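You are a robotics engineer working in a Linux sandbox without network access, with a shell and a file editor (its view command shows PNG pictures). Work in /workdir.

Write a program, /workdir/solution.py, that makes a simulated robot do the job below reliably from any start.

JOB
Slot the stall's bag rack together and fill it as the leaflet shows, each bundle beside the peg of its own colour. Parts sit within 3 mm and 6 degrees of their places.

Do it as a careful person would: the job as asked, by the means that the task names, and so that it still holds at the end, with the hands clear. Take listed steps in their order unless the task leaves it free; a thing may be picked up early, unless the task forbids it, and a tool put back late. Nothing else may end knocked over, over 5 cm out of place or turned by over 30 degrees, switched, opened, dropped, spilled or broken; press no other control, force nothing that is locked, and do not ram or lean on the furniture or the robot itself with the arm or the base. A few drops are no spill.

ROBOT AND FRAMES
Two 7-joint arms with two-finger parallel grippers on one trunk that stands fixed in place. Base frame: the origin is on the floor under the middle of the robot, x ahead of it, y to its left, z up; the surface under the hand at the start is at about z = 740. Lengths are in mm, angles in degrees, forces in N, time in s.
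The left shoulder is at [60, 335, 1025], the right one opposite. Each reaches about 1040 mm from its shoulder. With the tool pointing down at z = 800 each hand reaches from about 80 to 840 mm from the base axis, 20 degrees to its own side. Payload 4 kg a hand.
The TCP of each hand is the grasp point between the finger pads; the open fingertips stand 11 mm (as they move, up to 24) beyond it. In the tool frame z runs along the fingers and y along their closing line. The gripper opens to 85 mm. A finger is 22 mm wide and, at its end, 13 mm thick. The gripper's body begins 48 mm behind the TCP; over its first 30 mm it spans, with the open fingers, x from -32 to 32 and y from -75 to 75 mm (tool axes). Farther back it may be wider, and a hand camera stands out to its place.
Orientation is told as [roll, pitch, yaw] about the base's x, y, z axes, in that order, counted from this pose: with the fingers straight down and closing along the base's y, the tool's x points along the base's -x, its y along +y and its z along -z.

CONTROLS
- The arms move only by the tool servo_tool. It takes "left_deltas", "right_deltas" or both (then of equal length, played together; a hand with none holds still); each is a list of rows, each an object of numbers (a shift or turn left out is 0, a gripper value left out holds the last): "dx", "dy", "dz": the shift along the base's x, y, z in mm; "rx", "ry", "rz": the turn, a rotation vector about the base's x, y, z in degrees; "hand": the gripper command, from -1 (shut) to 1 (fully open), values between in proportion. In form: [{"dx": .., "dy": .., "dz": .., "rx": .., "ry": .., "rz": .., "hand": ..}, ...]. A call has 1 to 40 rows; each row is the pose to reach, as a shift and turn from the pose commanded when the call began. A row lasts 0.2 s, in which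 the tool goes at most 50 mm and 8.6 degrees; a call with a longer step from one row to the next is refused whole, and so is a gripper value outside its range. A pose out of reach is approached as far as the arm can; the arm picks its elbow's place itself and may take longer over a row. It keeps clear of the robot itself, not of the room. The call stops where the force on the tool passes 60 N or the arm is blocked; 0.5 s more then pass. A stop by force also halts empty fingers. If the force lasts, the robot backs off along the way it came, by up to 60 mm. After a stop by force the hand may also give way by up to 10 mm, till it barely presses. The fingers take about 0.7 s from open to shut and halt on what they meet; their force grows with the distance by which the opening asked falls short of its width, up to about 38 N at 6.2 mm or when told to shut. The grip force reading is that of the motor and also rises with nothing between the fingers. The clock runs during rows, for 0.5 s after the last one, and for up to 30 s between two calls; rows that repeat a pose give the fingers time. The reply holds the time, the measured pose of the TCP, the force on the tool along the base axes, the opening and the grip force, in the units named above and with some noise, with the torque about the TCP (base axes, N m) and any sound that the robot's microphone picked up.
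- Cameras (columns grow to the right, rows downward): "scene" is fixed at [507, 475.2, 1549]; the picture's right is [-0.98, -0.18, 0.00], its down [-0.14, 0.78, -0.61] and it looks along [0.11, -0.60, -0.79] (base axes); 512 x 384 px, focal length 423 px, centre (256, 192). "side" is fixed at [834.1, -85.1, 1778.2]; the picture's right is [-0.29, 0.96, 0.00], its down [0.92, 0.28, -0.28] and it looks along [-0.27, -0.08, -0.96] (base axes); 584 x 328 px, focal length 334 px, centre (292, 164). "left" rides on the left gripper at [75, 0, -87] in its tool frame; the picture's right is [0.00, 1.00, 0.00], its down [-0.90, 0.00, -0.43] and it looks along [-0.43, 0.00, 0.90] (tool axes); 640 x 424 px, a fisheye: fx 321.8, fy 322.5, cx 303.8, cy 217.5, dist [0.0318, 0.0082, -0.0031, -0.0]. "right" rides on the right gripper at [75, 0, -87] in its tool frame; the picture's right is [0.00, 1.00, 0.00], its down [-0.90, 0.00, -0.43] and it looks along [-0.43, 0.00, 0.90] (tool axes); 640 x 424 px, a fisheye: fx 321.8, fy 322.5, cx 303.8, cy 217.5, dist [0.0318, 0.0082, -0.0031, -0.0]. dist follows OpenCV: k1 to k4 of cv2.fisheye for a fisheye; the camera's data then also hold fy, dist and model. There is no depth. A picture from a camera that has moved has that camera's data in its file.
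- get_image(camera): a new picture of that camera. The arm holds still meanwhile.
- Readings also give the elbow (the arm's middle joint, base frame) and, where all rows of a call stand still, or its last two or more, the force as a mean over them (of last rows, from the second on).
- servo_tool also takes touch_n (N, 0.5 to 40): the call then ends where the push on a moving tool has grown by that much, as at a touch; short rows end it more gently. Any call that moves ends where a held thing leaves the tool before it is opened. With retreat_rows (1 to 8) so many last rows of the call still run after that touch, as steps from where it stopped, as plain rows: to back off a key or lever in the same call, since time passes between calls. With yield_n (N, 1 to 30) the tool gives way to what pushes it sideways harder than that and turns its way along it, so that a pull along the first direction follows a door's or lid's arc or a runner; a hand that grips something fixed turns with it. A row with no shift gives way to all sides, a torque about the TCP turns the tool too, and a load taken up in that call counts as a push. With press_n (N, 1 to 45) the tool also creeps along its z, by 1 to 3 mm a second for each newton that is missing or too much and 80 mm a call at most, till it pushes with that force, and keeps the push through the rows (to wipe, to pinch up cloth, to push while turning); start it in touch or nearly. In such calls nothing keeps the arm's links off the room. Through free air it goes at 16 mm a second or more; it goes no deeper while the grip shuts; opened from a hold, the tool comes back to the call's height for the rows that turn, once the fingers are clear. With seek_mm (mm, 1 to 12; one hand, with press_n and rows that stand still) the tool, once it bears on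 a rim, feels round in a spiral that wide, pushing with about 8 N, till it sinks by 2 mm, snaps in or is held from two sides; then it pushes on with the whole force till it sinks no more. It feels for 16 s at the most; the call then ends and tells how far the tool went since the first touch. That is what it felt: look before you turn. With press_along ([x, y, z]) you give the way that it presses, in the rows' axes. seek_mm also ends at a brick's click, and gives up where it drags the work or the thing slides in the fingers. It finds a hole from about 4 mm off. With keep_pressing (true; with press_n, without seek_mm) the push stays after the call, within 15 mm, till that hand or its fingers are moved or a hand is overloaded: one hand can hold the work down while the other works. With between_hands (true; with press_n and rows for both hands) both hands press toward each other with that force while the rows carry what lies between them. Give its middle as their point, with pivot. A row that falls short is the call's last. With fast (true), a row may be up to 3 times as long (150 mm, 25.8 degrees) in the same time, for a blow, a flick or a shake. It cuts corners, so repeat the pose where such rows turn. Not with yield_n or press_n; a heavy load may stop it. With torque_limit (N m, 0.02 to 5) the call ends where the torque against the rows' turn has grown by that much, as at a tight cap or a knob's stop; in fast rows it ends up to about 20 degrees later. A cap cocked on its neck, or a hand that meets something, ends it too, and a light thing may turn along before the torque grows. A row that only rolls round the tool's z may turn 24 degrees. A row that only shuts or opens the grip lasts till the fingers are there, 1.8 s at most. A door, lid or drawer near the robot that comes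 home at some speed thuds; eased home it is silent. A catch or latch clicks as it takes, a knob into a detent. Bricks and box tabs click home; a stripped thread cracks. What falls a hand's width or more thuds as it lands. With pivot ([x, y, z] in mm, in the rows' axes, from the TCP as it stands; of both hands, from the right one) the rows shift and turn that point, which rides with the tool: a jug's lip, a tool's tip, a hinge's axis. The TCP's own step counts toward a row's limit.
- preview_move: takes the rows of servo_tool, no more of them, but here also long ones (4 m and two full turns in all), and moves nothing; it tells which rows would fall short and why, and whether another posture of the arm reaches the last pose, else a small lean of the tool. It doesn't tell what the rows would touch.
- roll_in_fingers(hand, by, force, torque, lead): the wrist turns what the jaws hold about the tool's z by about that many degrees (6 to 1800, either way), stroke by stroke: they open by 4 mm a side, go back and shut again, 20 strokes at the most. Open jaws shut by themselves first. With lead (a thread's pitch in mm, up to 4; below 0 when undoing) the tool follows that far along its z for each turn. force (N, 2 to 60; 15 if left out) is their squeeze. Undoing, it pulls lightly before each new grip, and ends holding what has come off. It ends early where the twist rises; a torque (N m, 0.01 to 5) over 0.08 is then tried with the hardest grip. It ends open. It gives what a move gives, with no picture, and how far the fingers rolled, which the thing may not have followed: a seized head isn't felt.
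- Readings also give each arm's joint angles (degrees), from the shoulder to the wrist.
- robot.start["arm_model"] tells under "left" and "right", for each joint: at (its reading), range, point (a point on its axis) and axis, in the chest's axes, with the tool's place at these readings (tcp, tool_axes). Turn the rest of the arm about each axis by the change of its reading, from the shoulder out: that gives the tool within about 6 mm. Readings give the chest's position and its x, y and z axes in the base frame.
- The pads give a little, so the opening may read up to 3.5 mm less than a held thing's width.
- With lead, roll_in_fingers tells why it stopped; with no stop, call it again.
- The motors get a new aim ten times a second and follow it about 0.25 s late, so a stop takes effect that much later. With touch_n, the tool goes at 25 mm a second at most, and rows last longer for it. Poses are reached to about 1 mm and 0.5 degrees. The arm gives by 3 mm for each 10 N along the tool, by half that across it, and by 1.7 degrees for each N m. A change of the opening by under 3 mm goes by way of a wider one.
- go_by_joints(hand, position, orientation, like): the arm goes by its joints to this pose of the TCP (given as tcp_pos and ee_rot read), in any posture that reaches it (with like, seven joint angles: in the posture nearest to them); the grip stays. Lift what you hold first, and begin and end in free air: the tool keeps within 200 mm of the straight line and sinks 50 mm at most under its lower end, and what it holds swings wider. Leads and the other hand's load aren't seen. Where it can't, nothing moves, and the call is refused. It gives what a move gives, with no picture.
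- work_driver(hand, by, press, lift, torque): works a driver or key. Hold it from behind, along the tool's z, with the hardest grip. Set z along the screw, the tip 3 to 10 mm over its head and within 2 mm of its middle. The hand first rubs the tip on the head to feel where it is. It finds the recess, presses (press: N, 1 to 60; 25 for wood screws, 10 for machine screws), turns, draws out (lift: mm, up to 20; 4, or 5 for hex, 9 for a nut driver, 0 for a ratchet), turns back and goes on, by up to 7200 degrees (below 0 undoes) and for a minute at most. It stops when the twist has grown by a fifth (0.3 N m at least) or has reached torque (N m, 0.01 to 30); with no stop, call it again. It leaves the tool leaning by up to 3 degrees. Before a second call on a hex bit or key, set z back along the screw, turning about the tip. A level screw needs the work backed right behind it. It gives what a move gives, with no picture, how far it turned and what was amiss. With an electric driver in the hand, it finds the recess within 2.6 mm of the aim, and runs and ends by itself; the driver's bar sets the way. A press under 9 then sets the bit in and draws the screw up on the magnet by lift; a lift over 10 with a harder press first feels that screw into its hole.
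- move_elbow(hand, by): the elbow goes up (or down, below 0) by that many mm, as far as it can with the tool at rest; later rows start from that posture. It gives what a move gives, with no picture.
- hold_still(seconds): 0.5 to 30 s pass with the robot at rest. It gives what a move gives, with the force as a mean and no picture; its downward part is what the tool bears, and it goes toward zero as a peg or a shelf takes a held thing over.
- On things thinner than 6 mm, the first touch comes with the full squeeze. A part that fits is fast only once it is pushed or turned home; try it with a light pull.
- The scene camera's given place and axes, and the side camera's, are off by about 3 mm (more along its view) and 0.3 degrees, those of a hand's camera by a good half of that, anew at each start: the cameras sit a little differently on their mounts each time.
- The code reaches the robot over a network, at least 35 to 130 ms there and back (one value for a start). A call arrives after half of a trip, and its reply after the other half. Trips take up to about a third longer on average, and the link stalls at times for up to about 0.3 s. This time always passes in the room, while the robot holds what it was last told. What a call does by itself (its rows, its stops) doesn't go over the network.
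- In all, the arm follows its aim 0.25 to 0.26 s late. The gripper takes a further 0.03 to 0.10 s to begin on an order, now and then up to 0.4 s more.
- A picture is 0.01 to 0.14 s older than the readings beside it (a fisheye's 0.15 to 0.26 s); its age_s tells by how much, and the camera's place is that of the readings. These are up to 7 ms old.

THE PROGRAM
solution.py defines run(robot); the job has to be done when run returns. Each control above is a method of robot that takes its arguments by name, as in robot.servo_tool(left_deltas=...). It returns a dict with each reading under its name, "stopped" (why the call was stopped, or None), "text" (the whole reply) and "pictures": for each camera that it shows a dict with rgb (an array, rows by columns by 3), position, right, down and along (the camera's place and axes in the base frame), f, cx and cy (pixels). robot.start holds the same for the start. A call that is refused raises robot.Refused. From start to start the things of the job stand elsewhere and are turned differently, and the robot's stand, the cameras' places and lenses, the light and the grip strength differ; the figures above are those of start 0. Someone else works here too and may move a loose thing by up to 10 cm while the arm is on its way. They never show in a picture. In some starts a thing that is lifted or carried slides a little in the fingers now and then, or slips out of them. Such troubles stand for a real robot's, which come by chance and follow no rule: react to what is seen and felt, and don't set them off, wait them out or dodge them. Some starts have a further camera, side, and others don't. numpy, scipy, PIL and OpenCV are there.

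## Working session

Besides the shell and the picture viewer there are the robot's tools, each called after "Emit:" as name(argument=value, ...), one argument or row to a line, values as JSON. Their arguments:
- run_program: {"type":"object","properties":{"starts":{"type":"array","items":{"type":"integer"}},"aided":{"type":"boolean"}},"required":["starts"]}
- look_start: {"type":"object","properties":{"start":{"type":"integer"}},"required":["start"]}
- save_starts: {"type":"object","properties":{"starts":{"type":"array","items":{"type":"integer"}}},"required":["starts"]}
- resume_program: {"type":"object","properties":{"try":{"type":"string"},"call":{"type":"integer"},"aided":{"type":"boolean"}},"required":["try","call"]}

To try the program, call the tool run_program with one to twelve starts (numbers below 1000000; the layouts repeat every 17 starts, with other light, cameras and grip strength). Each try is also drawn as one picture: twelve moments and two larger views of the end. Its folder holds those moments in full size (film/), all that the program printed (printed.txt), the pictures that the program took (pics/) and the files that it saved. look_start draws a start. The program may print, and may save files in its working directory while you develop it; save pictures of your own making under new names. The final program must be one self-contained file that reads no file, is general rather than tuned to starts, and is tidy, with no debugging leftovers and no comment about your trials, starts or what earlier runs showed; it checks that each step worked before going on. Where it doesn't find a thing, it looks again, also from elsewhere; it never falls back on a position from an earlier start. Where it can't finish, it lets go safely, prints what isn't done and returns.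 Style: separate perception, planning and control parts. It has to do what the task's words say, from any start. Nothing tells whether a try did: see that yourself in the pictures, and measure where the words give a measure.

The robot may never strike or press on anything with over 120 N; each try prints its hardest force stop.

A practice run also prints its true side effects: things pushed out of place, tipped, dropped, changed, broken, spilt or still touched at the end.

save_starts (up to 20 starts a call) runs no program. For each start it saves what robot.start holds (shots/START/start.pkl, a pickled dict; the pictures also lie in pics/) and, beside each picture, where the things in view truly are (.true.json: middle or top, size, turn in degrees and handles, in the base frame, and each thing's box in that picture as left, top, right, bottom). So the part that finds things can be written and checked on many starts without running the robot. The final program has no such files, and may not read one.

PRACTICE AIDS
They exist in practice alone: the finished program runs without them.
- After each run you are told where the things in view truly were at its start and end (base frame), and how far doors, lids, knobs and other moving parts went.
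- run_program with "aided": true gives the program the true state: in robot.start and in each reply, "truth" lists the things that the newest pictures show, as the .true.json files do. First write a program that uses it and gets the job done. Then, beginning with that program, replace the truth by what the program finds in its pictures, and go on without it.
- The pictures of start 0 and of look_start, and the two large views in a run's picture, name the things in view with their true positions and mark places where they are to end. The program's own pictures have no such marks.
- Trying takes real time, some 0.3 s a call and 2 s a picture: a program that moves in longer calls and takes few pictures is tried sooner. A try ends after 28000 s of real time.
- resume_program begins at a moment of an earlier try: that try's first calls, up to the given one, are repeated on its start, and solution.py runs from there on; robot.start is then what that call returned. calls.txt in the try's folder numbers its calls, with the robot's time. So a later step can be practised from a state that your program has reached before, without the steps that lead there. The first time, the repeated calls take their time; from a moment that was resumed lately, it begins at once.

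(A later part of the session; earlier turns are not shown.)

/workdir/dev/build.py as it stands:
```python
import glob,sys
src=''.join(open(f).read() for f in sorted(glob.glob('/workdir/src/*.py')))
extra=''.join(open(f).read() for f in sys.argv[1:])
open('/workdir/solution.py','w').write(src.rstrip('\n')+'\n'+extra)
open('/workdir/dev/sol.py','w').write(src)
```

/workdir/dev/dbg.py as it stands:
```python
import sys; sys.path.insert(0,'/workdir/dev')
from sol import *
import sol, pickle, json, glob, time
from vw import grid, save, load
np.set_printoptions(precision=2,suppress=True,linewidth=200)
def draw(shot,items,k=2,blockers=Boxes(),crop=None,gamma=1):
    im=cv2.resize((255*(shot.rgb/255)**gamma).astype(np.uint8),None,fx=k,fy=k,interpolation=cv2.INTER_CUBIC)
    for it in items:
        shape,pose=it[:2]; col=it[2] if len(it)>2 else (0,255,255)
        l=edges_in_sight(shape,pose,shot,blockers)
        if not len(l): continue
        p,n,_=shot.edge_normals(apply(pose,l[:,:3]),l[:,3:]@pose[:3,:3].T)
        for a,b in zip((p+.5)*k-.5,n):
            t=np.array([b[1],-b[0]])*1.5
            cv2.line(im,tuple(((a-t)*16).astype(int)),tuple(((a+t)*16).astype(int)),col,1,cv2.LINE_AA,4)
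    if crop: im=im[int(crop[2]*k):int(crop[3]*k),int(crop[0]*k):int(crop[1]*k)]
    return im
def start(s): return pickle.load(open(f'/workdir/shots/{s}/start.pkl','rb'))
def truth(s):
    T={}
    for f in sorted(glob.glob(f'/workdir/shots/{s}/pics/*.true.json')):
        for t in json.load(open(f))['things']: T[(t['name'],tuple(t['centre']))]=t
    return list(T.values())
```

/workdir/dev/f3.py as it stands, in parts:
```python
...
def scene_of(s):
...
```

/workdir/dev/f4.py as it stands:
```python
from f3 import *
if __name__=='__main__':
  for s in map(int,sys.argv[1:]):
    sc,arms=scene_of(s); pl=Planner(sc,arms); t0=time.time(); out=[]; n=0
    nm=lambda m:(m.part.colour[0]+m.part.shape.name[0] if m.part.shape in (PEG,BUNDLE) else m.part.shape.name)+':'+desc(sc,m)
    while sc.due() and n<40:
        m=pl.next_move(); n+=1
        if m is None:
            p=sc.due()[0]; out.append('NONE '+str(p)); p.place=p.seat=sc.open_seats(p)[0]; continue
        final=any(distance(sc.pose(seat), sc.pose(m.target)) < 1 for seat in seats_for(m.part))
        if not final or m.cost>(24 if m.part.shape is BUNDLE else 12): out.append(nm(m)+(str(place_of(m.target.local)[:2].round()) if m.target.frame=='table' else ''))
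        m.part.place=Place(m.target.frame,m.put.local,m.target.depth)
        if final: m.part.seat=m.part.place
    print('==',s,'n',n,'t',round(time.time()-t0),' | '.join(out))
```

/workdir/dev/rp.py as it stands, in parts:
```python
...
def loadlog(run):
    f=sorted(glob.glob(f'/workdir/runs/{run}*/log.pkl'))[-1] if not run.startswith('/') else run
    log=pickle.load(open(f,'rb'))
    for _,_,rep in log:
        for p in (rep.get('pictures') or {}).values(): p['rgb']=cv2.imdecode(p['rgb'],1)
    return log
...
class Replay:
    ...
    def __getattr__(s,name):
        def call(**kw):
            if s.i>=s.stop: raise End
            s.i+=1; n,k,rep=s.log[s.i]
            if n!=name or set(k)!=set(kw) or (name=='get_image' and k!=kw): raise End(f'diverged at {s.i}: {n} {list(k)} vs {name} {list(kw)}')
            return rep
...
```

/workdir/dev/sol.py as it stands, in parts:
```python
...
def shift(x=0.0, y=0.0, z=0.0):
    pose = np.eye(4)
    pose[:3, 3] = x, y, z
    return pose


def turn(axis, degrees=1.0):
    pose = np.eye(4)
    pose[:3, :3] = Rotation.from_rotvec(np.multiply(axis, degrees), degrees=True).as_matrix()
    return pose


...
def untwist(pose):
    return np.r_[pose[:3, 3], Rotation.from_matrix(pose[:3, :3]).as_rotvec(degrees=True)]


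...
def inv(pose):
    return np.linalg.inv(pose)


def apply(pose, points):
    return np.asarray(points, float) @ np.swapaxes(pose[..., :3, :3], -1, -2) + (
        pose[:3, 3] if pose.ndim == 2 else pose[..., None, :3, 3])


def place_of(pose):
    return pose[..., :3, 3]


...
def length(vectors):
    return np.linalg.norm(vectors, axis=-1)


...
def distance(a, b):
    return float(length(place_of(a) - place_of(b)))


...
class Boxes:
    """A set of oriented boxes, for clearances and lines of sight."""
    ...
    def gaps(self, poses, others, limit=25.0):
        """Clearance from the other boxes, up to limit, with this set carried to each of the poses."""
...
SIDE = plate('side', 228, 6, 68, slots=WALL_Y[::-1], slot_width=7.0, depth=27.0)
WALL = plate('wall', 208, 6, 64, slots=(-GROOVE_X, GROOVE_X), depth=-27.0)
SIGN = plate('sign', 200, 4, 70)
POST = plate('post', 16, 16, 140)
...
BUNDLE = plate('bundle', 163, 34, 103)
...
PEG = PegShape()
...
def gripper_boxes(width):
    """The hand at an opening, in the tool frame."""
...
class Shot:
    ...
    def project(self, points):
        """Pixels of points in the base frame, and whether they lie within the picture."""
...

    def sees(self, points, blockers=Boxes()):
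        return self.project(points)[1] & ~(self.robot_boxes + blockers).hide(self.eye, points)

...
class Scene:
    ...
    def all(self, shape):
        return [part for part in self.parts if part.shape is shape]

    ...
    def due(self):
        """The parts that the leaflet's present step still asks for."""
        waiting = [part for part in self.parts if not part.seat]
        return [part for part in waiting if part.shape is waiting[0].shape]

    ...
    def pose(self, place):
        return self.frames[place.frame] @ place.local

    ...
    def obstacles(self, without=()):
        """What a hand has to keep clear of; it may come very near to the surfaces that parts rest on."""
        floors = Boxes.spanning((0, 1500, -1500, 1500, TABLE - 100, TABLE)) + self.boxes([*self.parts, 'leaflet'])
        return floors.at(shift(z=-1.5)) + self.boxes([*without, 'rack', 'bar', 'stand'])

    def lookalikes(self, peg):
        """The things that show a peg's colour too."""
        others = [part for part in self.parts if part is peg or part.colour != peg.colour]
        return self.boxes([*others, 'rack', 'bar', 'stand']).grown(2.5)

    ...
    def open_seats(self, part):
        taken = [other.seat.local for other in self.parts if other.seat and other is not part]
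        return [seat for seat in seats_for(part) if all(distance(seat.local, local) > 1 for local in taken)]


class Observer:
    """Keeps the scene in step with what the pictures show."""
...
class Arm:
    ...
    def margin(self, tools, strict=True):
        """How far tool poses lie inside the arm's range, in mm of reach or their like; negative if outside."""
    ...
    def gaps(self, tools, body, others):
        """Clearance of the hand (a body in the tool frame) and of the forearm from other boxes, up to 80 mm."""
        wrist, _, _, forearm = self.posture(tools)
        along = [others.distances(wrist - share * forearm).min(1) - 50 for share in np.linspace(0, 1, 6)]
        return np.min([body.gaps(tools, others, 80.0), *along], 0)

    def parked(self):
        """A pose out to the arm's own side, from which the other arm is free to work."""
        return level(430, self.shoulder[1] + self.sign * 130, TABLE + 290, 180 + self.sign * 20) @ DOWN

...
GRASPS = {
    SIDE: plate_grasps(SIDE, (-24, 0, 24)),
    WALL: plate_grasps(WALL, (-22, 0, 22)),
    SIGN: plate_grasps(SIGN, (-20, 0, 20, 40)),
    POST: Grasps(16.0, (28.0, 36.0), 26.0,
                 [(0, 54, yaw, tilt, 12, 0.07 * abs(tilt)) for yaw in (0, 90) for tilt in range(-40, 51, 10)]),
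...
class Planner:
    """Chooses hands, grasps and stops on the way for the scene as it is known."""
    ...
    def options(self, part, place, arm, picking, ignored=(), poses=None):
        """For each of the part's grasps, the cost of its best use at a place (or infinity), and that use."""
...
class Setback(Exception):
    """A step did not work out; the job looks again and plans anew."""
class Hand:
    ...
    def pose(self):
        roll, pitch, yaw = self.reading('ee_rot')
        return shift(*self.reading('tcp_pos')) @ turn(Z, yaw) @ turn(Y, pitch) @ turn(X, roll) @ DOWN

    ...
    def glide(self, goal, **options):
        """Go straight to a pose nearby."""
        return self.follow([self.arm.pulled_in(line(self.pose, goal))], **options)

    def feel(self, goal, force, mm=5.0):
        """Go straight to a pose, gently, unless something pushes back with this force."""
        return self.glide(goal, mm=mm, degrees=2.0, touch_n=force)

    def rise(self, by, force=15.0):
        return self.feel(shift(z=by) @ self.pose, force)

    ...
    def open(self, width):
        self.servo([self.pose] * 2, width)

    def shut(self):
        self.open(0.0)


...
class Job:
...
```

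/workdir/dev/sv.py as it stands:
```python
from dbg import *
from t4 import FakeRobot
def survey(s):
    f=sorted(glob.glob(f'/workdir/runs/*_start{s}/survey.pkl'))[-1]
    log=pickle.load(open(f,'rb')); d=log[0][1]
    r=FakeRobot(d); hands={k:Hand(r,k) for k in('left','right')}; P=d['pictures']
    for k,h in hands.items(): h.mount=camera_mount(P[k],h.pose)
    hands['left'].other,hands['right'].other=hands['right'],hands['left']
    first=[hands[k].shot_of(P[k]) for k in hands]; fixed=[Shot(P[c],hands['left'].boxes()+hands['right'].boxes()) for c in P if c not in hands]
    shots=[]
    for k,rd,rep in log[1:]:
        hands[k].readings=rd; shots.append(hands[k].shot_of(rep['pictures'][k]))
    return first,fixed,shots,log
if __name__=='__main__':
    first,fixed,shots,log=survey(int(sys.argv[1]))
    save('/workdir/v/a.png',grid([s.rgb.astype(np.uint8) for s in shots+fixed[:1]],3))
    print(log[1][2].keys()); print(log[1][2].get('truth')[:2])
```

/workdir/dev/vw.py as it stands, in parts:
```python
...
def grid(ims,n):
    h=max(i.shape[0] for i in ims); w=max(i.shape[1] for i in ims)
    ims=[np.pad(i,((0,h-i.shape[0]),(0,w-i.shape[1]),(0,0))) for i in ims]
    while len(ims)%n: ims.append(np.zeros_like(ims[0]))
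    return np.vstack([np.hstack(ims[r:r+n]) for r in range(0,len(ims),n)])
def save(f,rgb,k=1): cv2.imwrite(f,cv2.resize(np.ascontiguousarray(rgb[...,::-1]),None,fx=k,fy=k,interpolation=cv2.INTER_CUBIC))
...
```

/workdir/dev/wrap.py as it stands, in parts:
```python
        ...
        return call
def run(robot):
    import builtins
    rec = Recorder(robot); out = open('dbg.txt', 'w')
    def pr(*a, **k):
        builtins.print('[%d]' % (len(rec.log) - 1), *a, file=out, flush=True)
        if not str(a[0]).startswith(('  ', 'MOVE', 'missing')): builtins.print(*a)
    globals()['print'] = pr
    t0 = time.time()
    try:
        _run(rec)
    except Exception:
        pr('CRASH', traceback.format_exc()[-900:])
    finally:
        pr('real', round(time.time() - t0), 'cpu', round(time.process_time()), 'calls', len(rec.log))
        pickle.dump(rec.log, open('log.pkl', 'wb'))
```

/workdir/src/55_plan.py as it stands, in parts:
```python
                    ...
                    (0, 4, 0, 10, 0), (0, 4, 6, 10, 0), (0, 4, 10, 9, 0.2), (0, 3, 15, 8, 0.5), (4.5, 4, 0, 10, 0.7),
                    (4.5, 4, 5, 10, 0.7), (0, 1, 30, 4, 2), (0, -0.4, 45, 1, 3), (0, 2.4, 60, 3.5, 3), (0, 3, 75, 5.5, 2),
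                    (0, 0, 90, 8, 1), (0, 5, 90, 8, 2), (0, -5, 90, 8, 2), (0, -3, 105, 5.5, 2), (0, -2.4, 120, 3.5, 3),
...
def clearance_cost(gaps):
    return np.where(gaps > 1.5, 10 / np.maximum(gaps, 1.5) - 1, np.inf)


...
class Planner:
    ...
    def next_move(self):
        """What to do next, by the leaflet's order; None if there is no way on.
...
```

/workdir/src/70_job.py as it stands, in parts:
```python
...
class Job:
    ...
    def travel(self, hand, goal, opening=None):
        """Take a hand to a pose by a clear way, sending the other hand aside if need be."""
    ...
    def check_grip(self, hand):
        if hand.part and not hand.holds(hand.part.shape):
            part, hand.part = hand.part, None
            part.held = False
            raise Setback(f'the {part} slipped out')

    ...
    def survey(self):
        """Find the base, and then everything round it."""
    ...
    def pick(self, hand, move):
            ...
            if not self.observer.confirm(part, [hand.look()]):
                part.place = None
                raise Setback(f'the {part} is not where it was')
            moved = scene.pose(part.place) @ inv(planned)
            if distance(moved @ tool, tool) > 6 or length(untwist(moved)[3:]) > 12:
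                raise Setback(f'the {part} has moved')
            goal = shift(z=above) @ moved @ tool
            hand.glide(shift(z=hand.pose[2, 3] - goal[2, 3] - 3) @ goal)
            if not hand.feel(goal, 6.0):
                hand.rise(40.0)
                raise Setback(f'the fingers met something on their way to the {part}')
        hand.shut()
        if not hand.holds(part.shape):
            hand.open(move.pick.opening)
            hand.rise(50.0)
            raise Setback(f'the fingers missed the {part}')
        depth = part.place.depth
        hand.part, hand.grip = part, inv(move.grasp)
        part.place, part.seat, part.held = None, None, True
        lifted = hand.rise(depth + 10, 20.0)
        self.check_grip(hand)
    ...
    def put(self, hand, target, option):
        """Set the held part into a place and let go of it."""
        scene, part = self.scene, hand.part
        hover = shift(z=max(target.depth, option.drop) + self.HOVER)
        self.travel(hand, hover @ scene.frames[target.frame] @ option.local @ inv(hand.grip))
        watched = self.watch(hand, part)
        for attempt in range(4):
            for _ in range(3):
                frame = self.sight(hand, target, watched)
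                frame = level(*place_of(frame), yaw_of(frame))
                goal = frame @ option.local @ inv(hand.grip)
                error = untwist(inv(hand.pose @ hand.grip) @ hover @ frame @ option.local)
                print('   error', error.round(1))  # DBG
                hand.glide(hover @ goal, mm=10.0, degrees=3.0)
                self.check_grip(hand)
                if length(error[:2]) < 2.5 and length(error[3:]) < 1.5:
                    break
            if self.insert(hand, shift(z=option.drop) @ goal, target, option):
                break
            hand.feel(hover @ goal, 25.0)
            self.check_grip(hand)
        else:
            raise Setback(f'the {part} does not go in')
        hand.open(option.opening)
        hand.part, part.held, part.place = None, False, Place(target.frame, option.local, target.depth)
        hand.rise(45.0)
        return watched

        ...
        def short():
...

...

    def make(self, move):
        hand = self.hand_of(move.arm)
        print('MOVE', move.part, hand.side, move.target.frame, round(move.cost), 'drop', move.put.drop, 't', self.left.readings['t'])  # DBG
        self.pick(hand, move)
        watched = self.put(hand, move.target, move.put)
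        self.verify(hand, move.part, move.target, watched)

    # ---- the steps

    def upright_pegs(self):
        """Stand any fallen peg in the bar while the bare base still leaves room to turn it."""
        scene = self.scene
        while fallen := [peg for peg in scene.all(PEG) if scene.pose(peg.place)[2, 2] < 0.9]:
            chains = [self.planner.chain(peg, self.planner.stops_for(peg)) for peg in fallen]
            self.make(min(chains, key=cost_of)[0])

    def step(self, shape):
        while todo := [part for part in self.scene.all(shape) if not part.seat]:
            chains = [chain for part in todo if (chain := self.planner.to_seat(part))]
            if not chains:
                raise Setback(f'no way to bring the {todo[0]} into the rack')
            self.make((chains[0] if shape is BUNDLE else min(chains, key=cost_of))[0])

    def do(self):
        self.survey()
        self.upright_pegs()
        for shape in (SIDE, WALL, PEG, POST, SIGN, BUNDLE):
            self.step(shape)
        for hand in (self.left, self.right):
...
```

```bash
cd /workdir/dev; cat > g1.py <<'E'
from f3 import *
for s,k in ((7,0),(8,0),(3,1)):
  sc,arms=scene_of(s); pl=Planner(sc,arms)
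  for shp in (SIDE,WALL):
    for part in sc.all(shp): part.place=part.seat=sc.open_seats(part)[0]
  peg=sc.all(PEG)[k]; seat=sc.open_seats(peg)[0]
  print(s,'posts in rack frame',[apply(inv(sc.frames['rack']),place_of(sc.pose(p.place))).round() for p in sc.all(POST)],'peg',apply(inv(sc.frames['rack']),place_of(sc.pose(peg.place))).round(),peg.place.frame)
  g=GRASPS[PEG]; arm=arms[1]
  print(pl.options(peg,peg.place,arm,True)[0].round(),pl.options(peg,seat,arm,False)[0].round())
  names=['finger','lever','inner','outer','k']*2+['palm','p2','wrist','back','cam','cam2','cam3']
  others=sc.obstacles([peg])
  for gi in (1,4,5,17,20,21):
    for yaw in (0,180):
      T=sc.pose(seat)@turn(Z,yaw)@g.poses[gi]
      b=gripper_boxes(26); gs=[Boxes(b.poses[i],b.halves[i]).gaps(T[None],others)[0] for i in range(len(b.halves))]
      if (gi<16)==(yaw==0): print('  ',gi,yaw,round(arm.margin(T)),{names[i]:round(float(x),1) for i,x in enumerate(gs) if x<4})
E
python3 g1.py
```

```text
7 posts in rack frame [array([186.,  69.,  54.]), array([183., 120.,  54.])] peg [195. -35.   8.] bar
[ 1.  2.  2.  2.  1.  2.  6. inf inf inf inf inf inf inf inf inf  1.  2.  2.  2.  1.  2.  3. inf inf inf inf inf inf inf inf inf] [inf inf inf inf inf inf inf inf inf inf inf inf inf inf inf inf inf inf inf inf inf inf inf inf inf inf inf inf inf inf inf inf]
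   1 0 90 {'inner': 2.3, 'wrist': 3.6, 'back': -9.9}
   4 0 100 {'inner': 3.0, 'back': -2.6}
   5 0 91 {'wrist': 1.5, 'back': -12.4}
   17 180 82 {'inner': 2.3, 'wrist': 3.6, 'cam': -13.5, 'cam2': 0.4}
   20 180 65 {'inner': 3.0, 'cam': -6.6, 'cam2': -4.9}
   21 180 80 {'wrist': 1.5, 'cam': -12.0, 'cam2': 3.3}
8 posts in rack frame [array([196., 103.,  54.]), array([198., 156.,  54.])] peg [227. -14.   3.] table
[inf inf inf inf 10. inf inf inf inf inf inf inf inf inf inf inf inf inf inf inf 10. inf inf inf inf inf inf inf inf inf inf inf] [inf  7.  2. inf  5.  2. inf inf inf inf inf inf inf inf inf inf inf  7.  2. inf  5.  2. inf inf inf inf inf inf inf inf inf inf]
   1 0 75 {'inner': 2.3}
   4 0 81 {'inner': 3.0}
   5 0 75 {}
   17 180 75 {'inner': 2.3}
   20 180 79 {'inner': 3.0}
   21 180 75 {}
3 posts in rack frame [array([187., 116.,  54.]), array([183., 168.,  54.])] peg [ 317. -119.    2.] table
[inf inf inf inf  8. inf inf inf inf inf inf inf inf inf inf inf inf inf inf inf inf inf inf  4. inf inf inf inf inf inf inf inf] [inf  7.  2.  3.  5.  2.  3.  9. inf inf inf inf inf inf inf inf inf  7.  2.  3.  5.  2.  3. inf inf inf inf inf inf inf inf inf]
   1 0 85 {'inner': 2.3}
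   4 0 101 {'inner': 3.0}
   5 0 87 {}
   17 180 56 {'inner': 2.3}
   20 180 41 {'inner': 3.0}
   21 180 54 {}
```

```bash
cd /workdir; python3 - <<'E'
p='src/55_plan.py'; s=open(p).read()
s=s.replace("(4.5, 4, 5, 10, 0.7), ","(4.5, 4, 5, 10, 0.7), (5.5, 5, -2.5, 9, 1.5), ")
s=s.replace("    return np.where(gaps > 1.5, 10 / np.maximum(gaps, 1.5) - 1, np.inf)","    return np.where(gaps > 0, 10 / np.maximum(gaps, 1.5) - 1 + 12 * np.maximum(1.5 - gaps, 0), np.inf)")
open(p,'w').write(s)
p='src/70_job.py'; s=open(p).read()
a=s.index('    # ---- the steps'); b=s.index('def run(')
s=s[:a]+'''    # ---- the steps

    def do(self):
        self.survey()
        while self.scene.due():
            move = self.planner.next_move()
            if move is None:
                raise Setback(f'no way to bring the {self.scene.due()[0]} into the rack')
            self.make(move)
        for hand in (self.left, self.right):
            self.travel(hand, hand.arm.parked(), 85.0)


'''+s[b:]
s=s.replace('''            if not hand.feel(goal, 6.0):
                hand.rise(40.0)
''','''            if not hand.feel(goal, 6.0) and distance(hand.pose, goal) > 3:
                hand.rise(40.0)
''')
s=s.replace('''        hand.shut()
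        if not hand.holds''','''        if distance(hand.pose, goal) > (0.8 if part.shape is PEG else 2.0):
            hand.feel(goal, 6.0)
        print('   at', (place_of(hand.pose) - place_of(goal)).round(1))  # DBG
        hand.shut()
        if not hand.holds''')
s=s.replace('''        hover = shift(z=max(target.depth, option.drop) + self.HOVER)
        self.travel(hand, hover @ scene''','''        contact = max(target.depth, option.drop)
        hover = shift(z=contact + self.HOVER)
        self.travel(hand, hover @ scene''')
s=s.replace('''                error = untwist(inv(hand.pose @ hand.grip) @ hover @ frame @ option.local)
                print('   error', error.round(1))  # DBG
                hand.glide(hover @ goal, mm=10.0, degrees=3.0)
                self.check_grip(hand)
                if length(error[:2]) < 2.5 and length(error[3:]) < 1.5:
                    break
''','''                error = untwist(inv(hand.pose @ hand.grip) @ hover @ frame @ option.local)
                print('   error', error.round(1))  # DBG
                if length(error[:3]) < 6 and length(error[3:]) < 2:
                    break
                hand.glide(hover @ goal, mm=10.0, degrees=3.0)
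                self.check_grip(hand)
            for above in (8.0, 4.0):
                hand.feel(shift(z=contact + above) @ goal, 8.0)
            print('   above', (place_of(hand.pose) - place_of(goal)).round(1), untwist(inv(goal) @ hand.pose)[3:].round(1))  # DBG
''')
s=s.replace('''        for _ in range(3):
            hand.feel(shift(z=-short() - 3) @ hand.pose, 8.0, 3.0)
''','''        hand.feel(shift(z=target.depth + 2) @ goal, 8.0)
        for _ in range(3):
            hand.feel(shift(z=-short() - 3) @ hand.pose, 8.0, 3.0)
''')
s=s.replace("for above in (8.0, 4.0):\n                hand.feel(shift(z=contact + above) @ goal, 8.0)","hand.feel(shift(z=contact + 7) @ goal, 8.0)")
open(p,'w').write(s)
E
python3 dev/build.py dev/wrap.py; cd dev; python3 f4.py 7 8 3 13
```

```text
== 7 n 21 t 28 rb:r>table c2 x-0 t-0 o46 d0[ 700. -480.] | pp:r>rack c9 x-4 t-90 o32 d0 | pp:r>bar c14 x-7 t-60 o32 d0 | rp:r>rack c33 x5 t-3 o32 d0
== 8 n 18 t 11 rp:r>rack c15 x-5 t2 o26 d0
== 3 n 18 t 9 gp:r>rack c14 x4 t-0 o26 d0 | gb:r>rack c25 x-0 t-0 o68 d21
== 13 n 20 t 20 ob:r>table c1 x-0 t-0 o46 d0[ 580. -360.] | pp:r>bar c8 x1 t15 o32 d0
```

Emit:
run_program(
  starts=[0,5,12],
  aided=true,
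)

```text
start 0: the program ran to its end; ended at 800 s after 369 calls; force stops 0; side effects: none; picture: runs/009_start0/film.png
truly, at the start (base frame, mm): rack base middle [581.0, -138.0, 751.0], turned -90.0 degrees; cross wall middle [460.0, 125.0, 778.0], turned -90.0 degrees; cross wall middle [500.0, 125.0, 778.0], turned -90.0 degrees; cross wall middle [540.0, 125.0, 778.0], turned -90.0 degrees; cross wall middle [580.0, 125.0, 778.0], turned -90.0 degrees; cross wall middle [620.0, 125.0, 778.0], turned -90.0 degrees; slotted side middle [660.0, 125.0, 780.0], turned -90.0 degrees; slotted side middle [700.0, 125.0, 780.0], turned -90.0 degrees; stall sign middle [742.0, 125.0, 781.0], turned -90.0 degrees; sign post middle [671.0, -320.0, 816.0], turned -90.0 degrees; sign post middle [723.0, -320.0, 816.0], turned -90.0 degrees; orange bag bundle middle [604.0, -501.0, 791.0], turned -93.0 degrees; orange marker peg middle [515.0, -320.0, 763.0], turned -90.0 degrees; purple bag bundle middle [460.0, -493.0, 791.0], turned -70.0 degrees; purple marker peg middle [619.0, -320.0, 763.0], turned -90.0 degrees; green bag bundle middle [764.0, -421.0, 791.0], turned -26.0 degrees
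truly, at the end (base frame, mm): rack base middle [580.0, -139.0, 751.0], turned -90.0 degrees; cross wall middle [471.0, -123.0, 794.0], turned -90.0 degrees; cross wall middle [519.0, -123.0, 794.0], turned 90.0 degrees; cross wall middle [567.0, -123.0, 794.0], turned 90.0 degrees; cross wall middle [615.0, -124.0, 794.0], turned 90.0 degrees; cross wall middle [663.0, -124.0, 794.0], turned -90.0 degrees; slotted side middle [567.0, -212.0, 782.0], turned 0.0 degrees; slotted side middle [568.0, -35.0, 782.0], turned 180.0 degrees; stall sign middle [742.0, 125.0, 781.0], turned -90.0 degrees; sign post middle [699.0, -65.0, 818.0], turned -90.0 degrees; sign post middle [702.0, -144.0, 770.0], turned 3.0 degrees; orange bag bundle middle [604.0, -501.0, 791.0], turned -93.0 degrees; orange marker peg middle [494.0, -246.0, 765.0], turned 61.0 degrees; purple bag bundle middle [460.0, -493.0, 791.0], turned -70.0 degrees; purple marker peg middle [543.0, -246.0, 765.0], turned -45.0 degrees; green bag bundle middle [764.0, -421.0, 791.0], turned -26.0 degrees
Not done: the post is not where it was put
real 846 cpu 74 calls 370

start 5: the program ran to its end; ended at 259 s after 115 calls; force stops 0; side effects: none; picture: runs/009_start5/film.png
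truly, at the start (base frame, mm): rack base middle [425.0, 19.0, 751.0], turned -90.0 degrees; cross wall middle [310.0, 275.0, 778.0], turned -90.0 degrees; cross wall middle [350.0, 275.0, 778.0], turned -90.0 degrees; cross wall middle [390.0, 275.0, 778.0], turned -90.0 degrees; cross wall middle [430.0, 275.0, 778.0], turned -90.0 degrees; cross wall middle [470.0, 275.0, 778.0], turned -90.0 degrees; slotted side middle [510.0, 275.0, 780.0], turned -90.0 degrees; slotted side middle [550.0, 275.0, 780.0], turned -90.0 degrees; stall sign middle [592.0, 275.0, 781.0], turned -90.0 degrees; sign post middle [521.0, -170.0, 816.0], turned -90.0 degrees; sign post middle [573.0, -170.0, 816.0], turned -90.0 degrees; orange bag bundle middle [477.0, -344.0, 791.0], turned -72.0 degrees; orange marker peg middle [380.0, -139.0, 757.0], turned 114.0 degrees; purple bag bundle middle [300.0, -316.0, 791.0], turned -79.0 degrees; purple marker peg middle [469.0, -170.0, 763.0], turned -90.0 degrees; green bag bundle middle [644.0, -294.0, 791.0], turned -40.0 degrees
truly, at the end (base frame, mm): rack base middle [425.0, 19.0, 751.0], turned -90.0 degrees; cross wall middle [310.0, 275.0, 778.0], turned -90.0 degrees; cross wall middle [350.0, 275.0, 778.0], turned -90.0 degrees; cross wall middle [390.0, 275.0, 778.0], turned -90.0 degrees; cross wall middle [459.0, 33.0, 794.0], turned -90.0 degrees; cross wall middle [507.0, 33.0, 794.0], turned -91.0 degrees; slotted side middle [412.0, 122.0, 782.0], turned 0.0 degrees; slotted side middle [411.0, -55.0, 782.0], turned 180.0 degrees; stall sign middle [592.0, 275.0, 781.0], turned -90.0 degrees; sign post middle [521.0, -170.0, 816.0], turned -90.0 degrees; sign post middle [573.0, -170.0, 816.0], turned -90.0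 degrees; orange bag bundle middle [477.0, -344.0, 791.0], turned -72.0 degrees; orange marker peg middle [380.0, -139.0, 757.0], turned 114.0 degrees; purple bag bundle middle [300.0, -316.0, 791.0], turned -79.0 degrees; purple marker peg middle [469.0, -170.0, 763.0], turned -90.0 degrees; green bag bundle middle [644.0, -294.0, 791.0], turned -40.0 degrees
Not done: the wall has moved
real 253 cpu 43 calls 116

start 12: the program ran to its end; ended at 288 s after 103 calls; force stops 0; side effects: cr ube peg is still touched; picture: runs/009_start12/film.png
truly, at the start (base frame, mm): rack base middle [427.0, -83.0, 751.0], turned -88.0 degrees; cross wall middle [310.0, 175.0, 778.0], turned -90.0 degrees; cross wall middle [350.0, 175.0, 778.0], turned -90.0 degrees; cross wall middle [390.0, 175.0, 778.0], turned -90.0 degrees; cross wall middle [430.0, 175.0, 778.0], turned -90.0 degrees; cross wall middle [470.0, 175.0, 778.0], turned -90.0 degrees; slotted side middle [510.0, 175.0, 780.0], turned -90.0 degrees; slotted side middle [550.0, 175.0, 780.0], turned -90.0 degrees; stall sign middle [592.0, 175.0, 781.0], turned -90.0 degrees; sign post middle [521.0, -270.0, 816.0], turned -90.0 degrees; sign post middle [573.0, -270.0, 816.0], turned -90.0 degrees; orange bag bundle middle [481.0, -439.0, 791.0], turned -73.0 degrees; orange marker peg middle [365.0, -270.0, 763.0], turned -90.0 degrees; purple bag bundle middle [333.0, -451.0, 791.0], turned 83.0 degrees; purple marker peg middle [459.0, -232.0, 749.0], turned 4.0 degrees; green bag bundle middle [665.0, -367.0, 791.0], turned 13.0 degrees
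truly, at the end (base frame, mm): rack base middle [427.0, -83.0, 751.0], turned -88.0 degrees; cross wall middle [310.0, 175.0, 778.0], turned -90.0 degrees; cross wall middle [350.0, 175.0, 778.0], turned -90.0 degrees; cross wall middle [390.0, 175.0, 778.0], turned -90.0 degrees; cross wall middle [430.0, 175.0, 778.0], turned -90.0 degrees; cross wall middle [470.0, 175.0, 778.0], turned -90.0 degrees; slotted side middle [510.0, 175.0, 780.0], turned -90.0 degrees; slotted side middle [550.0, 175.0, 780.0], turned -90.0 degrees; stall sign middle [592.0, 175.0, 781.0], turned -90.0 degrees; sign post middle [521.0, -270.0, 816.0], turned -90.0 degrees; sign post middle [573.0, -270.0, 816.0], turned -90.0 degrees; orange bag bundle middle [481.0, -439.0, 791.0], turned -73.0 degrees; orange marker peg middle [365.0, -270.0, 763.0], turned -90.0 degrees; purple bag bundle middle [333.0, -451.0, 791.0], turned 83.0 degrees; purple marker peg middle [467.0, -274.0, 786.0], turned 103.0 degrees; green bag bundle middle [665.0, -367.0, 791.0], turned 13.0 degrees
Not done: the purple peg does not go in
real 284 cpu 40 calls 104
```

```bash
cd /workdir; cat > dev/d.sh <<'E'
#!/bin/bash
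# d.sh run from to  : compact debug lines
sed -e 's/array(//g; s/\])/]/g; s/  */ /g; s/\[ /[/g; s/ \]/]/g; s/\. /.0 /g; s/ ,/,/g; s/-0\.0/0/g; s/\b0\.0/0/g; s/the commanded pose.*//' /workdir/runs/$1*/dbg.txt | awk -F'[][]' -v a=${2:-0} -v b=${3:-99999} '$2>=a && $2<=b' | cut -c1-${W:-170}
E
chmod +x dev/d.sh; dev/d.sh 009_start0 | grep -v -e register -e 'servo.*\] $' -e above -e pressed | cut -c1-130
```

```text
[22] missing [] ['table', 'rack', 'leaflet', 'bar', 'stand']
[22] MOVE side right rack 3 drop 0 t 46.8
[26] confirm side (0.94, 133, [-1.7, -0.9, 0, -0.8, 0.1, 0.2])
[28] at [0.3 0.2 1.9]
[34] in hand side (0.68, 194, [1.1, 0.2, -2.2, 0.1, -0.3, 0.1])
[34] error [-0.3 0.3 2.9 0.2 0.8 -0.1]
[37] servo right [-2.5 0.4 -8.0 -0.1 -0.6 0.1] [0.1 0.1 -0.7] stopped in row 8 (right hand): the force on the tool changed by as m
[37] short 5.4 [-0.6 -0.2 5.4]
[38] servo right [2.8 -0.8 4.8 -0.8 1.6 0.4] [-0.1 0.1 0.5] stopped in row 3 (right hand): it sank and bears again, or is held fro
[38] sought -0.1 [0.3 0.6 -0.1]
[43] verify 0.69 244 [-0.5 -0.4 -0.3 -0.5 -0.2 -0.1]
[43] MOVE side left rack 0 drop 0 t 118.4
[45] confirm side (0.84, 125, [0.1, 0.1, 0, -0.9, 0, -0.3])
[47] at [-1.2 -1.2 -1.]
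[54] in hand side (0.61, 191, [-0.5, -0.2, 1.6, 0, 0.2, -0.1])
[54] error [-0.6 -0.2 -0.6 0 0 -0.2]
[57] servo left [0.6 -1.0 -15.3 -0.6 0.8 0.] [0.1 -2.5 -0.5] stopped in row 6 (left hand): the force on the tool changed by as muc
[57] short 12.3 [1.3 1.1 12.3]
[58] servo left [-1.7 1.2 11.4 2.0 -2.3 0.] [-0.2 0.3 0.9] stopped in row 3 (left hand): it sank and bears again, or is held from
[58] sought 0.9 [-0.3 -0.2 0.9]
[63] verify 0.74 207 [-0.1 -0.6 -0.3 -0.8 0.1 0.1]
[63] MOVE wall right rack 2 drop 0 t 161.9
[66] confirm wall (0.86, 105, [3.1, -0.5, 0, -0.8, 0, 0.2])
[69] confirm wall (0.84, 64, [-3.0, -0.7, 0.1, 0.8, 0, -0.1])
[72] at [0.9 1.2 -1.8]
[79] in hand wall (0.76, 139, [-1.3, -0.1, 2.5, 0.1, 0.1, 0.])
[79] error [-1.5 1.2 -2.7 -0.1 -0.2 0.2]
[82] servo right [-2.4 -0.2 -23.8 0.3 0.1 -0.2] [0.1 -2.4 -0.7] stopped in row 17 (right hand): the force on the tool changed by a
[82] short 20.8 [-1.0 -2.2 20.8]
[83] servo right [6.7 -0.5 9.3 -0.1 -2.8 0.1] [0 -0.5 0.8] stopped in row 3 (right hand): it sank and bears again, or is held fro
[83] sought 10.5 [-0.4 -7.1 10.5]
[84] servo right [-2.9 -0.2 -13.1 0 0 -0.1] [-0.4 -0.1 0.8] stopped in row 4 (right hand): the force on the tool changed by as muc
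[84] short 10.4 [-0.2 -7.2 10.4]
[85] servo right [1.9 1.8 -0.5 0.7 -0.1 0.6] [1.0 0.7 0.7] stopped in row 3 (right hand): it sank and bears again, or is held fro
[85] sought 10.5 [-2.0 -9.2 10.5]
[88] in hand wall (0.7, 142, [0.2, 0, 2.0, 0.1, -3.6, -0.])
[88] error [-2.7 0.9 -1.2 -0.2 3.4 -0.3]
[91] in hand wall (0.78, 139, [0., -0., 0., 0., -0., -0.])
[91] error [-0.6 0.5 0.1 0.1 0.1 -0.3]
[94] short 0.6 [0.1 -0.4 0.6]
[99] verify 0.69 155 [0.2 0.9 0.9 0.4 0 -0.]
[99] MOVE wall right rack 2 drop 0 t 235.9
[103] confirm wall (0.93, 80, [-4.1, 0.1, 0.1, 0.4, 0, -0.])
[106] confirm wall (0.9, 61, [0.9, 0, 0.1, -0.3, 0.1, 0.1])
[108] at [0.5 0 -0.2]
[115] in hand wall (0.8, 127, [0.1, -0.1, -0.2, 0, 0.4, 0.])
[115] error [-2.6 1.1 2.0 0.1 -0.2 0.3]
[118] short 0.4 [0.6 -0.2 0.4]
[123] verify 0.81 124 [-0.4 0.1 1.3 0.2 0.1 0.1]
[123] MOVE wall right rack 2 drop 0 t 285.9
[127] confirm wall (0.84, 104, [3.4, 0.6, 0, 1.1, 0, 0.])
[130] confirm wall (0.89, 87, [-3.4, -0.2, 0.1, 0.8, 0, 0.2])
[132] at [-0.8 -0.6 0.4]
[140] in hand wall (0.77, 151, [-0.3, -0.1, 0.1, 0, 0.2, 0.1])
[140] error [1.0 2.2 0.4 -0.3 -0.1 -0.3]
[143] short 0.6 [0.4 -0.3 0.6]
[148] verify 0.78 160 [-0.7 -0.3 0.9 -0.1 0 0.2]
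[148] MOVE wall right rack 3 drop 0 t 341.5
[153] confirm wall (0.93, 80, [-0.2, -0.3, 0.1, 0.2, 0, 0.])
[156] confirm wall (0.9, 63, [0, 0.9, 0, 0, 0, 0.])
[158] at [0.4 0.2 0.5]
[163] in hand wall (0.89, 37, [0.7, -0.1, -1.3, 0, 0.6, 0.])
[163] error [-0.9 -1.2 3.1 -0.3 -0.5 -0.3]
[166] servo right [-5.5 1.9 -28.7 -0.2 0.5 0.2] [0.3 0.2 0.6] stopped in row 14 (right hand): the force on the tool changed by as 
[166] short 26.2 [-0.1 -0.4 26.2]
[167] servo right [7.5 -0.6 26.1 -0.1 -1.1 -0.1] [-0.7 -0.3 2.] stopped in row 3 (right hand): it sank and bears again, or is held
[167] sought -0.8 [-0.6 2.2 -0.8]
[171] verify 0.95 63 [0.1 -0.2 1.1 0 0.1 -0.]
[171] MOVE wall right rack 3 drop 0 t 398.3
[173] confirm wall (0.94, 72, [-5.7, 0.4, 0, 0.5, 0, 0.1])
[176] confirm wall (0.91, 54, [-0.1, -0.7, 0, 0.4, 0, 0.2])
[178] at [0.1 0.2 -0.8]
[184] in hand wall (0.83, 126, [-6.4, -0.2, 1.4, -0.1, -0.3, 0.1])
[184] error [2.2 0.8 -0.6 0.1 0.6 -0.2]
[187] short 1.2 [0.7 -0.1 1.2]
[192] verify 0.87 117 [0.6 0.3 -0.9 0.1 0.1 0.2]
[192] MOVE orange peg right rack 4 drop 0 t 435.5
[195] confirm orange peg (0.98, 84, [-2.4, -0.7, 0, 0, 0, 0.])
[198] confirm orange peg (0.97, 90, [2.2, -0.1, -0.1, 0, 0, 0.])
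[201] at [0.4 -0.1 -1.3]
[208] in hand orange peg None
[208] error [1.9 1.0 0.8 -0.1 0 0.2]
[211] servo right [2.1 0.4 -14.5 -0.1 -0.1 0.] [0.1 -1.0 -0.3] stopped in row 5 (right hand): the force on the tool changed by as 
[211] short 11.6 [0.3 1.2 11.6]
[212] servo right [-5.5 -2.9 12.8 -0.4 0.3 -0.1] [1.9 0 0.2] stopped in row 3 (right hand): it sank and bears again, or is held fr
[212] sought -1.9 [-2.7 -2.0 -1.9]
[217] verify 0.92 74 [1.6 -1.1 -2.3 0.2 -1.8 0.]
[217] MOVE red peg right rack 4 drop 0 t 484.9
[220] confirm red peg (0.98, 84, [0, -0.8, 0, 0, 0, 0.])
[223] confirm red peg (0.97, 88, [-0.1, -0.5, -0.1, 0, 0, -0.])
[225] at [0.2 -0.5 -0.4]
[232] in hand red peg (0.88, 125, [1.5, 0.2, -1.5, 0, -4.6, -0.])
[232] error [-0.6 -2.1 2.5 -0.2 4.5 -0.1]
[235] in hand red peg (0.95, 147, [-0.5, -0.1, 0.1, 0, -0.7, 0.])
[235] error [0.9 0 -0.4 0.2 0.7 -0.2]
[238] servo right [3.4 0.1 -10.1 0.1 0.1 -0.1] [-1.2 0.2 0.2] stopped in row 6 (right hand): the force on the tool changed by as m
[238] short 7.7 [0 -1.1 7.7]
[239] servo right [-3.9 -0.4 10.4 -0.3 0 0.1] [-0.2 -1.1 0.7] stopped in row 3 (right hand): it sank and bears again, or is held f
[239] sought -3.4 [-0.5 -2.1 -3.4]
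[244] verify 0.97 78 [0.7 0.3 -1.8 -0.3 -1.1 -0.]
[244] MOVE purple peg right rack 4 drop 0 t 533.9
[246] confirm purple peg (0.98, 84, [-0.3, 0.7, 0, 0, 0, -0.])
[249] confirm purple peg (0.96, 87, [0.4, 0.6, -0.1, 0, 0, 0.])
[252] at [1.4 -0.8 0.7]
[257] in hand purple peg (0.94, 145, [2.2, -0.2, -1.8, 0, -3.2, 0.])
[257] error [-2.5 0.1 2.4 -0.3 3.2 -0.]
[260] in hand purple peg (0.96, 157, [0, -0.2, -0.5, 0, -1.5, 0.])
[260] error [-0.6 0.3 0.3 0.2 1.3 0.1]
[263] servo right [2.4 -0.4 -13.3 0.1 0 -0.] [-0.2 -0.1 -0.2] stopped in row 6 (right hand): the force on the tool changed by as m
[263] short 10.5 [0.9 -1.0 10.5]
[264] servo right [-5.0 -1.0 11.4 -0.2 0.2 -0.1] [-0.6 0.8 1.6] stopped in row 3 (right hand): it sank and bears again, or is held
[264] sought -1.8 [-0.1 -3.0 -1.8]
[269] verify 0.97 81 [1.1 -0.3 -1.9 0.1 -1.1 -0.]
[269] MOVE green peg right rack 4 drop 0 t 576.1
[272] confirm green peg (0.98, 85, [0.1, -0.8, -0.1, 0, 0, 0.])
[275] confirm green peg (0.96, 89, [0, 0.3, -0.1, 0, 0, 0.])
[278] at [-0.9 0.9 0.5]
[284] in hand green peg (0.84, 103, [4.2, 0.1, -4.2, 0, -5.6, -0.])
[284] error [-3.4 -0.7 6.5 0 5.5 0.4]
[287] in hand green peg (0.94, 152, [-0.6, 0.1, 0, 0, -6.1, 0.])
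[287] error [0 -0.3 -0.9 0 6.4 -0.1]
[290] in hand green peg (0.98, 165, [-1.4, 0, 1.5, 0, -1.3, -0.])
[290] error [1.9 -0.2 -1.3 -0.4 1.1 -0.1]
[293] servo right [4.9 -0.5 -13.6 -0.2 0.2 0.2] [-0.4 -1.5 0.8] stopped in row 6 (right hand): the force on the tool changed by as
[293] short 11.4 [-0.9 -0.4 11.4]
[294] servo right [-7.9 1.9 12.5 -0.5 0.1 0.9] [0.2 -0.7 1.1] stopped in row 3 (right hand): it sank and bears again, or is held f
[294] sought -3.0 [0.9 -4.0 -3.]
[299] verify 0.94 70 [0.9 -0.8 -2.4 -0.1 -1.7 -0.]
[299] MOVE post right rack 1 drop 0 t 632.0
[301] confirm post (0.79, 56, [-1.5, 1.5, 0, 0.1, 0.2, -0.1])
[303] at [-0.3 -1.5 0.9]
[310] in hand post (0.7, 96, [0.2, -2.2, 2.6, -0.5, -0.1, 0.])
[310] error [0.6 -0.5 -1.2 0.3 0.1 -0.]
[313] servo right [3.3 -0.3 -19.8 -0.2 0 -0.1] [-0.1 -0.1 1.2] stopped in row 5 (right hand): the force on the tool changed by as 
[313] short 17.1 [-0.2 1.9 17.1]
[314] sought 16.3 [-1.4 1.8 16.3]
[317] in hand post (0.74, 98, [-0.2, 1.5, -1.8, 2.6, 0.2, 0.])
[317] error [-4.4 -3.6 8.8 -2.8 0.2 -1.]
[320] in hand post (0.71, 103, [-0.1, -0.2, -0.1, 0.2, 0, 0.])
[320] error [0 0.5 0.5 -0.1 0.1 0.2]
[323] short 0.1 [0.2 0.6 0.1]
[328] verify 0.71 108 [-0.5 0.1 0.1 -0.2 0.2 0.5]
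[328] MOVE post right rack 0 drop 0 t 696.5
[330] confirm post (0.71, 56, [-2.0, 1.6, 0, 0.1, 0, 0.4])
[332] at [-0.3 1.1 0.4]
[338] in hand post (0.54, 116, [-0.3, -0.3, -2.9, -0.1, 4.2, 0.1])
[338] error [-1.0 -0.3 2.8 0.2 -4.1 0.1]
[341] in hand post (0.48, 113, [-1.5, 0, -1.7, 0, 3.7, -0.])
[341] error [0.6 -0.1 2.5 0.2 -3.6 -0.1]
[344] in hand post None
[344] error [0 0.3 0.2 0.1 -0.6 -0.1]
[347] servo right [-1.4 -0.5 -13.4 0 0.1 0.] [0.7 0.5 0.4] stopped in row 7 (right hand): the force on the tool changed by as muc
[347] short 10.4 [0.7 0 10.4]
[348] sought 6.6 [2.2 -0.2 6.6]
[349] servo right [-2.3 0.8 -9.8 0.2 -0.3 -1.] [-2.0 0.4 1.3] stopped in row 5 (right hand): the force on the tool changed by as m
[349] short 7.0 [3.0 -1.3 7.]
[350] sought 7.7 [1.8 -1.3 7.7]
[353] in hand post (0.46, 109, [3.2, 0.1, -2.2, -0.2, 4.2, 0.])
[353] error [-2.1 0.5 7.8 0.6 -4.6 -0.7]
[356] in hand post (0.48, 113, [-8.1, 0, -0.1, -0.1, -0.3, -0.])
[356] error [8.2 0 0.1 -0.4 0.5 0.3]
[359] in hand post (0.44, 111, [-1.4, 0, -1.9, -0.1, 4.3, 0.])
[359] error [1.0 0.2 1.9 0.2 -4.2 -0.2]
[363] servo right [-0.9 -0.7 -6.8 -0.1 -0.1 -0.] [0.6 0.2 -0.2] stopped in row 10 (right hand): the force on the tool changed by a
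[363] short 3.8 [-1.3 -0.5 3.8]
[364] sought -0.4 [-2.1 -1.1 -0.4]
[369] Not done: the post is not where it was put
[369] real 846 cpu 74 calls 370
```

View /workdir/runs/009_start0/film.png

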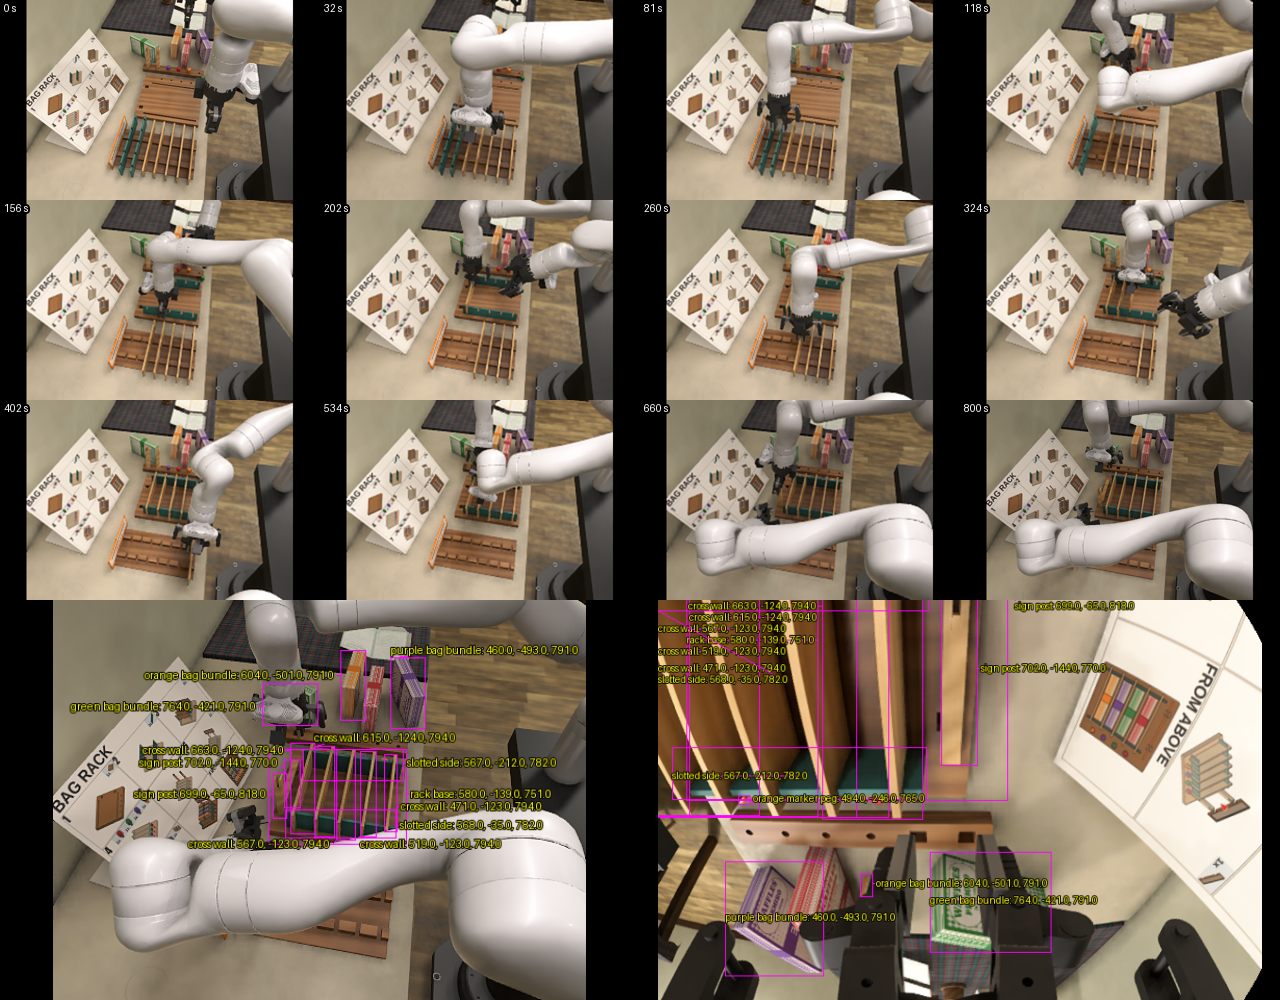

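```bash
cd /workdir/dev; cat >> rp.py <<'E'
def calls(run,stop=None):
    """replay and collect every match_part call: (index, part, pose, shots, slack, blockers, span, match, kind, truth)"""
    import builtins,inspect
    r=Replay(loadlog(run),stop); job=Job(r); out=[]; orig=Observer.match_part
    def mp(self,part,pose,shots,slack,blockers,span=0.0):
        m=orig(self,part,pose,shots,slack,blockers,span)
        tr=[t for k in (r.i-1,r.i) for t in (r.log[k][2].get('truth') or [])] if r.log[r.i-1][0]=='get_image' else r.log[r.i][2].get('truth')
        out.append(dict(i=r.i,part=copy.copy(part),pose=pose,shots=shots,slack=slack,blockers=blockers,span=span,match=m,kind=inspect.stack()[1].function,truth=tr,look=self.scene.lookalikes(part) if part.shape is PEG else None,hands={h.side:h.pose for h in (job.left,job.right)},rack=self.scene.frames['rack']))
        return m
    Observer.match_part=mp; sol.print=lambda *a,**k:None
    try: job.do()
    except (End,Setback) as e: print('end',r.i,e)
    Observer.match_part=orig; sol.print=builtins.print
    for c in out:
        c['shape']=c['part'].shape.name; c['colour']=c['part'].colour; del c['part']
    return out
SHAPES={s.name:s for s in (SIDE,WALL,SIGN,POST,BUNDLE,PEG)}
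def show(c,poses=None,half=110,k=2,gamma=.8):
    ims=[]; shp=SHAPES[c['shape']]
    poses=poses or [c['match'].pose if c['match'] else c['pose']]
    for sh in c['shots']:
        u,v=sh.project(place_of(poses[0]))[0]; H,W=sh.rgb.shape[:2]; u=np.clip(u,half,W-half); v=np.clip(v,half,H-half)
        im=draw(sh,[(shp,p,col) for p,col in zip(poses,((0,255,255),(255,0,255)))],k=k,blockers=c['blockers'],crop=(u-half,u+half,v-half,v+half),gamma=gamma)
        im=cv2.resize(im,(int(2*half*k),)*2); cv2.putText(im,f"{c['i']} {c['kind']}",(5,18),0,.6,(255,255,0),2); ims.append(im)
    return ims
E
cat > g2.py <<'E'
from rp import *
C=calls('009_start0')
import pickle
C2=[c for c in C if c['i'] in (310,338,208,284,290,232,66,69,173,176)]
pickle.dump(C2,open('/tmp/c2.pkl','wb'))
by={c['i']:c for c in C}
print([t for t in by[338]['truth'] if 'post' in t['name']][:2])
save('/workdir/v/a.png',grid(show(by[310],half=130,k=1.5)+show(by[338],half=130,k=1.5)+show(by[208],half=65,k=3)+show(by[284],half=65,k=3),4))
E
time python3 g2.py
```

```text
end 369 the post is not where it was put
[{'name': 'sign post', 'centre': [699.0, -65.0, 818.0], 'size': [16.0, 16.0, 140.0], 'yaw': -90.0, 'tilt': 0, 'foot_top_z': [748.0, 888.0]}, {'name': 'sign post', 'centre': [699.0, -186.0, 850.0], 'size': [16.0, 16.0, 140.0], 'yaw': 89.0, 'tilt': 1, 'foot_top_z': [780.0, 920.0]}]
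real	1m18.653s
user	0m50.608s
sys	0m27.018s
```

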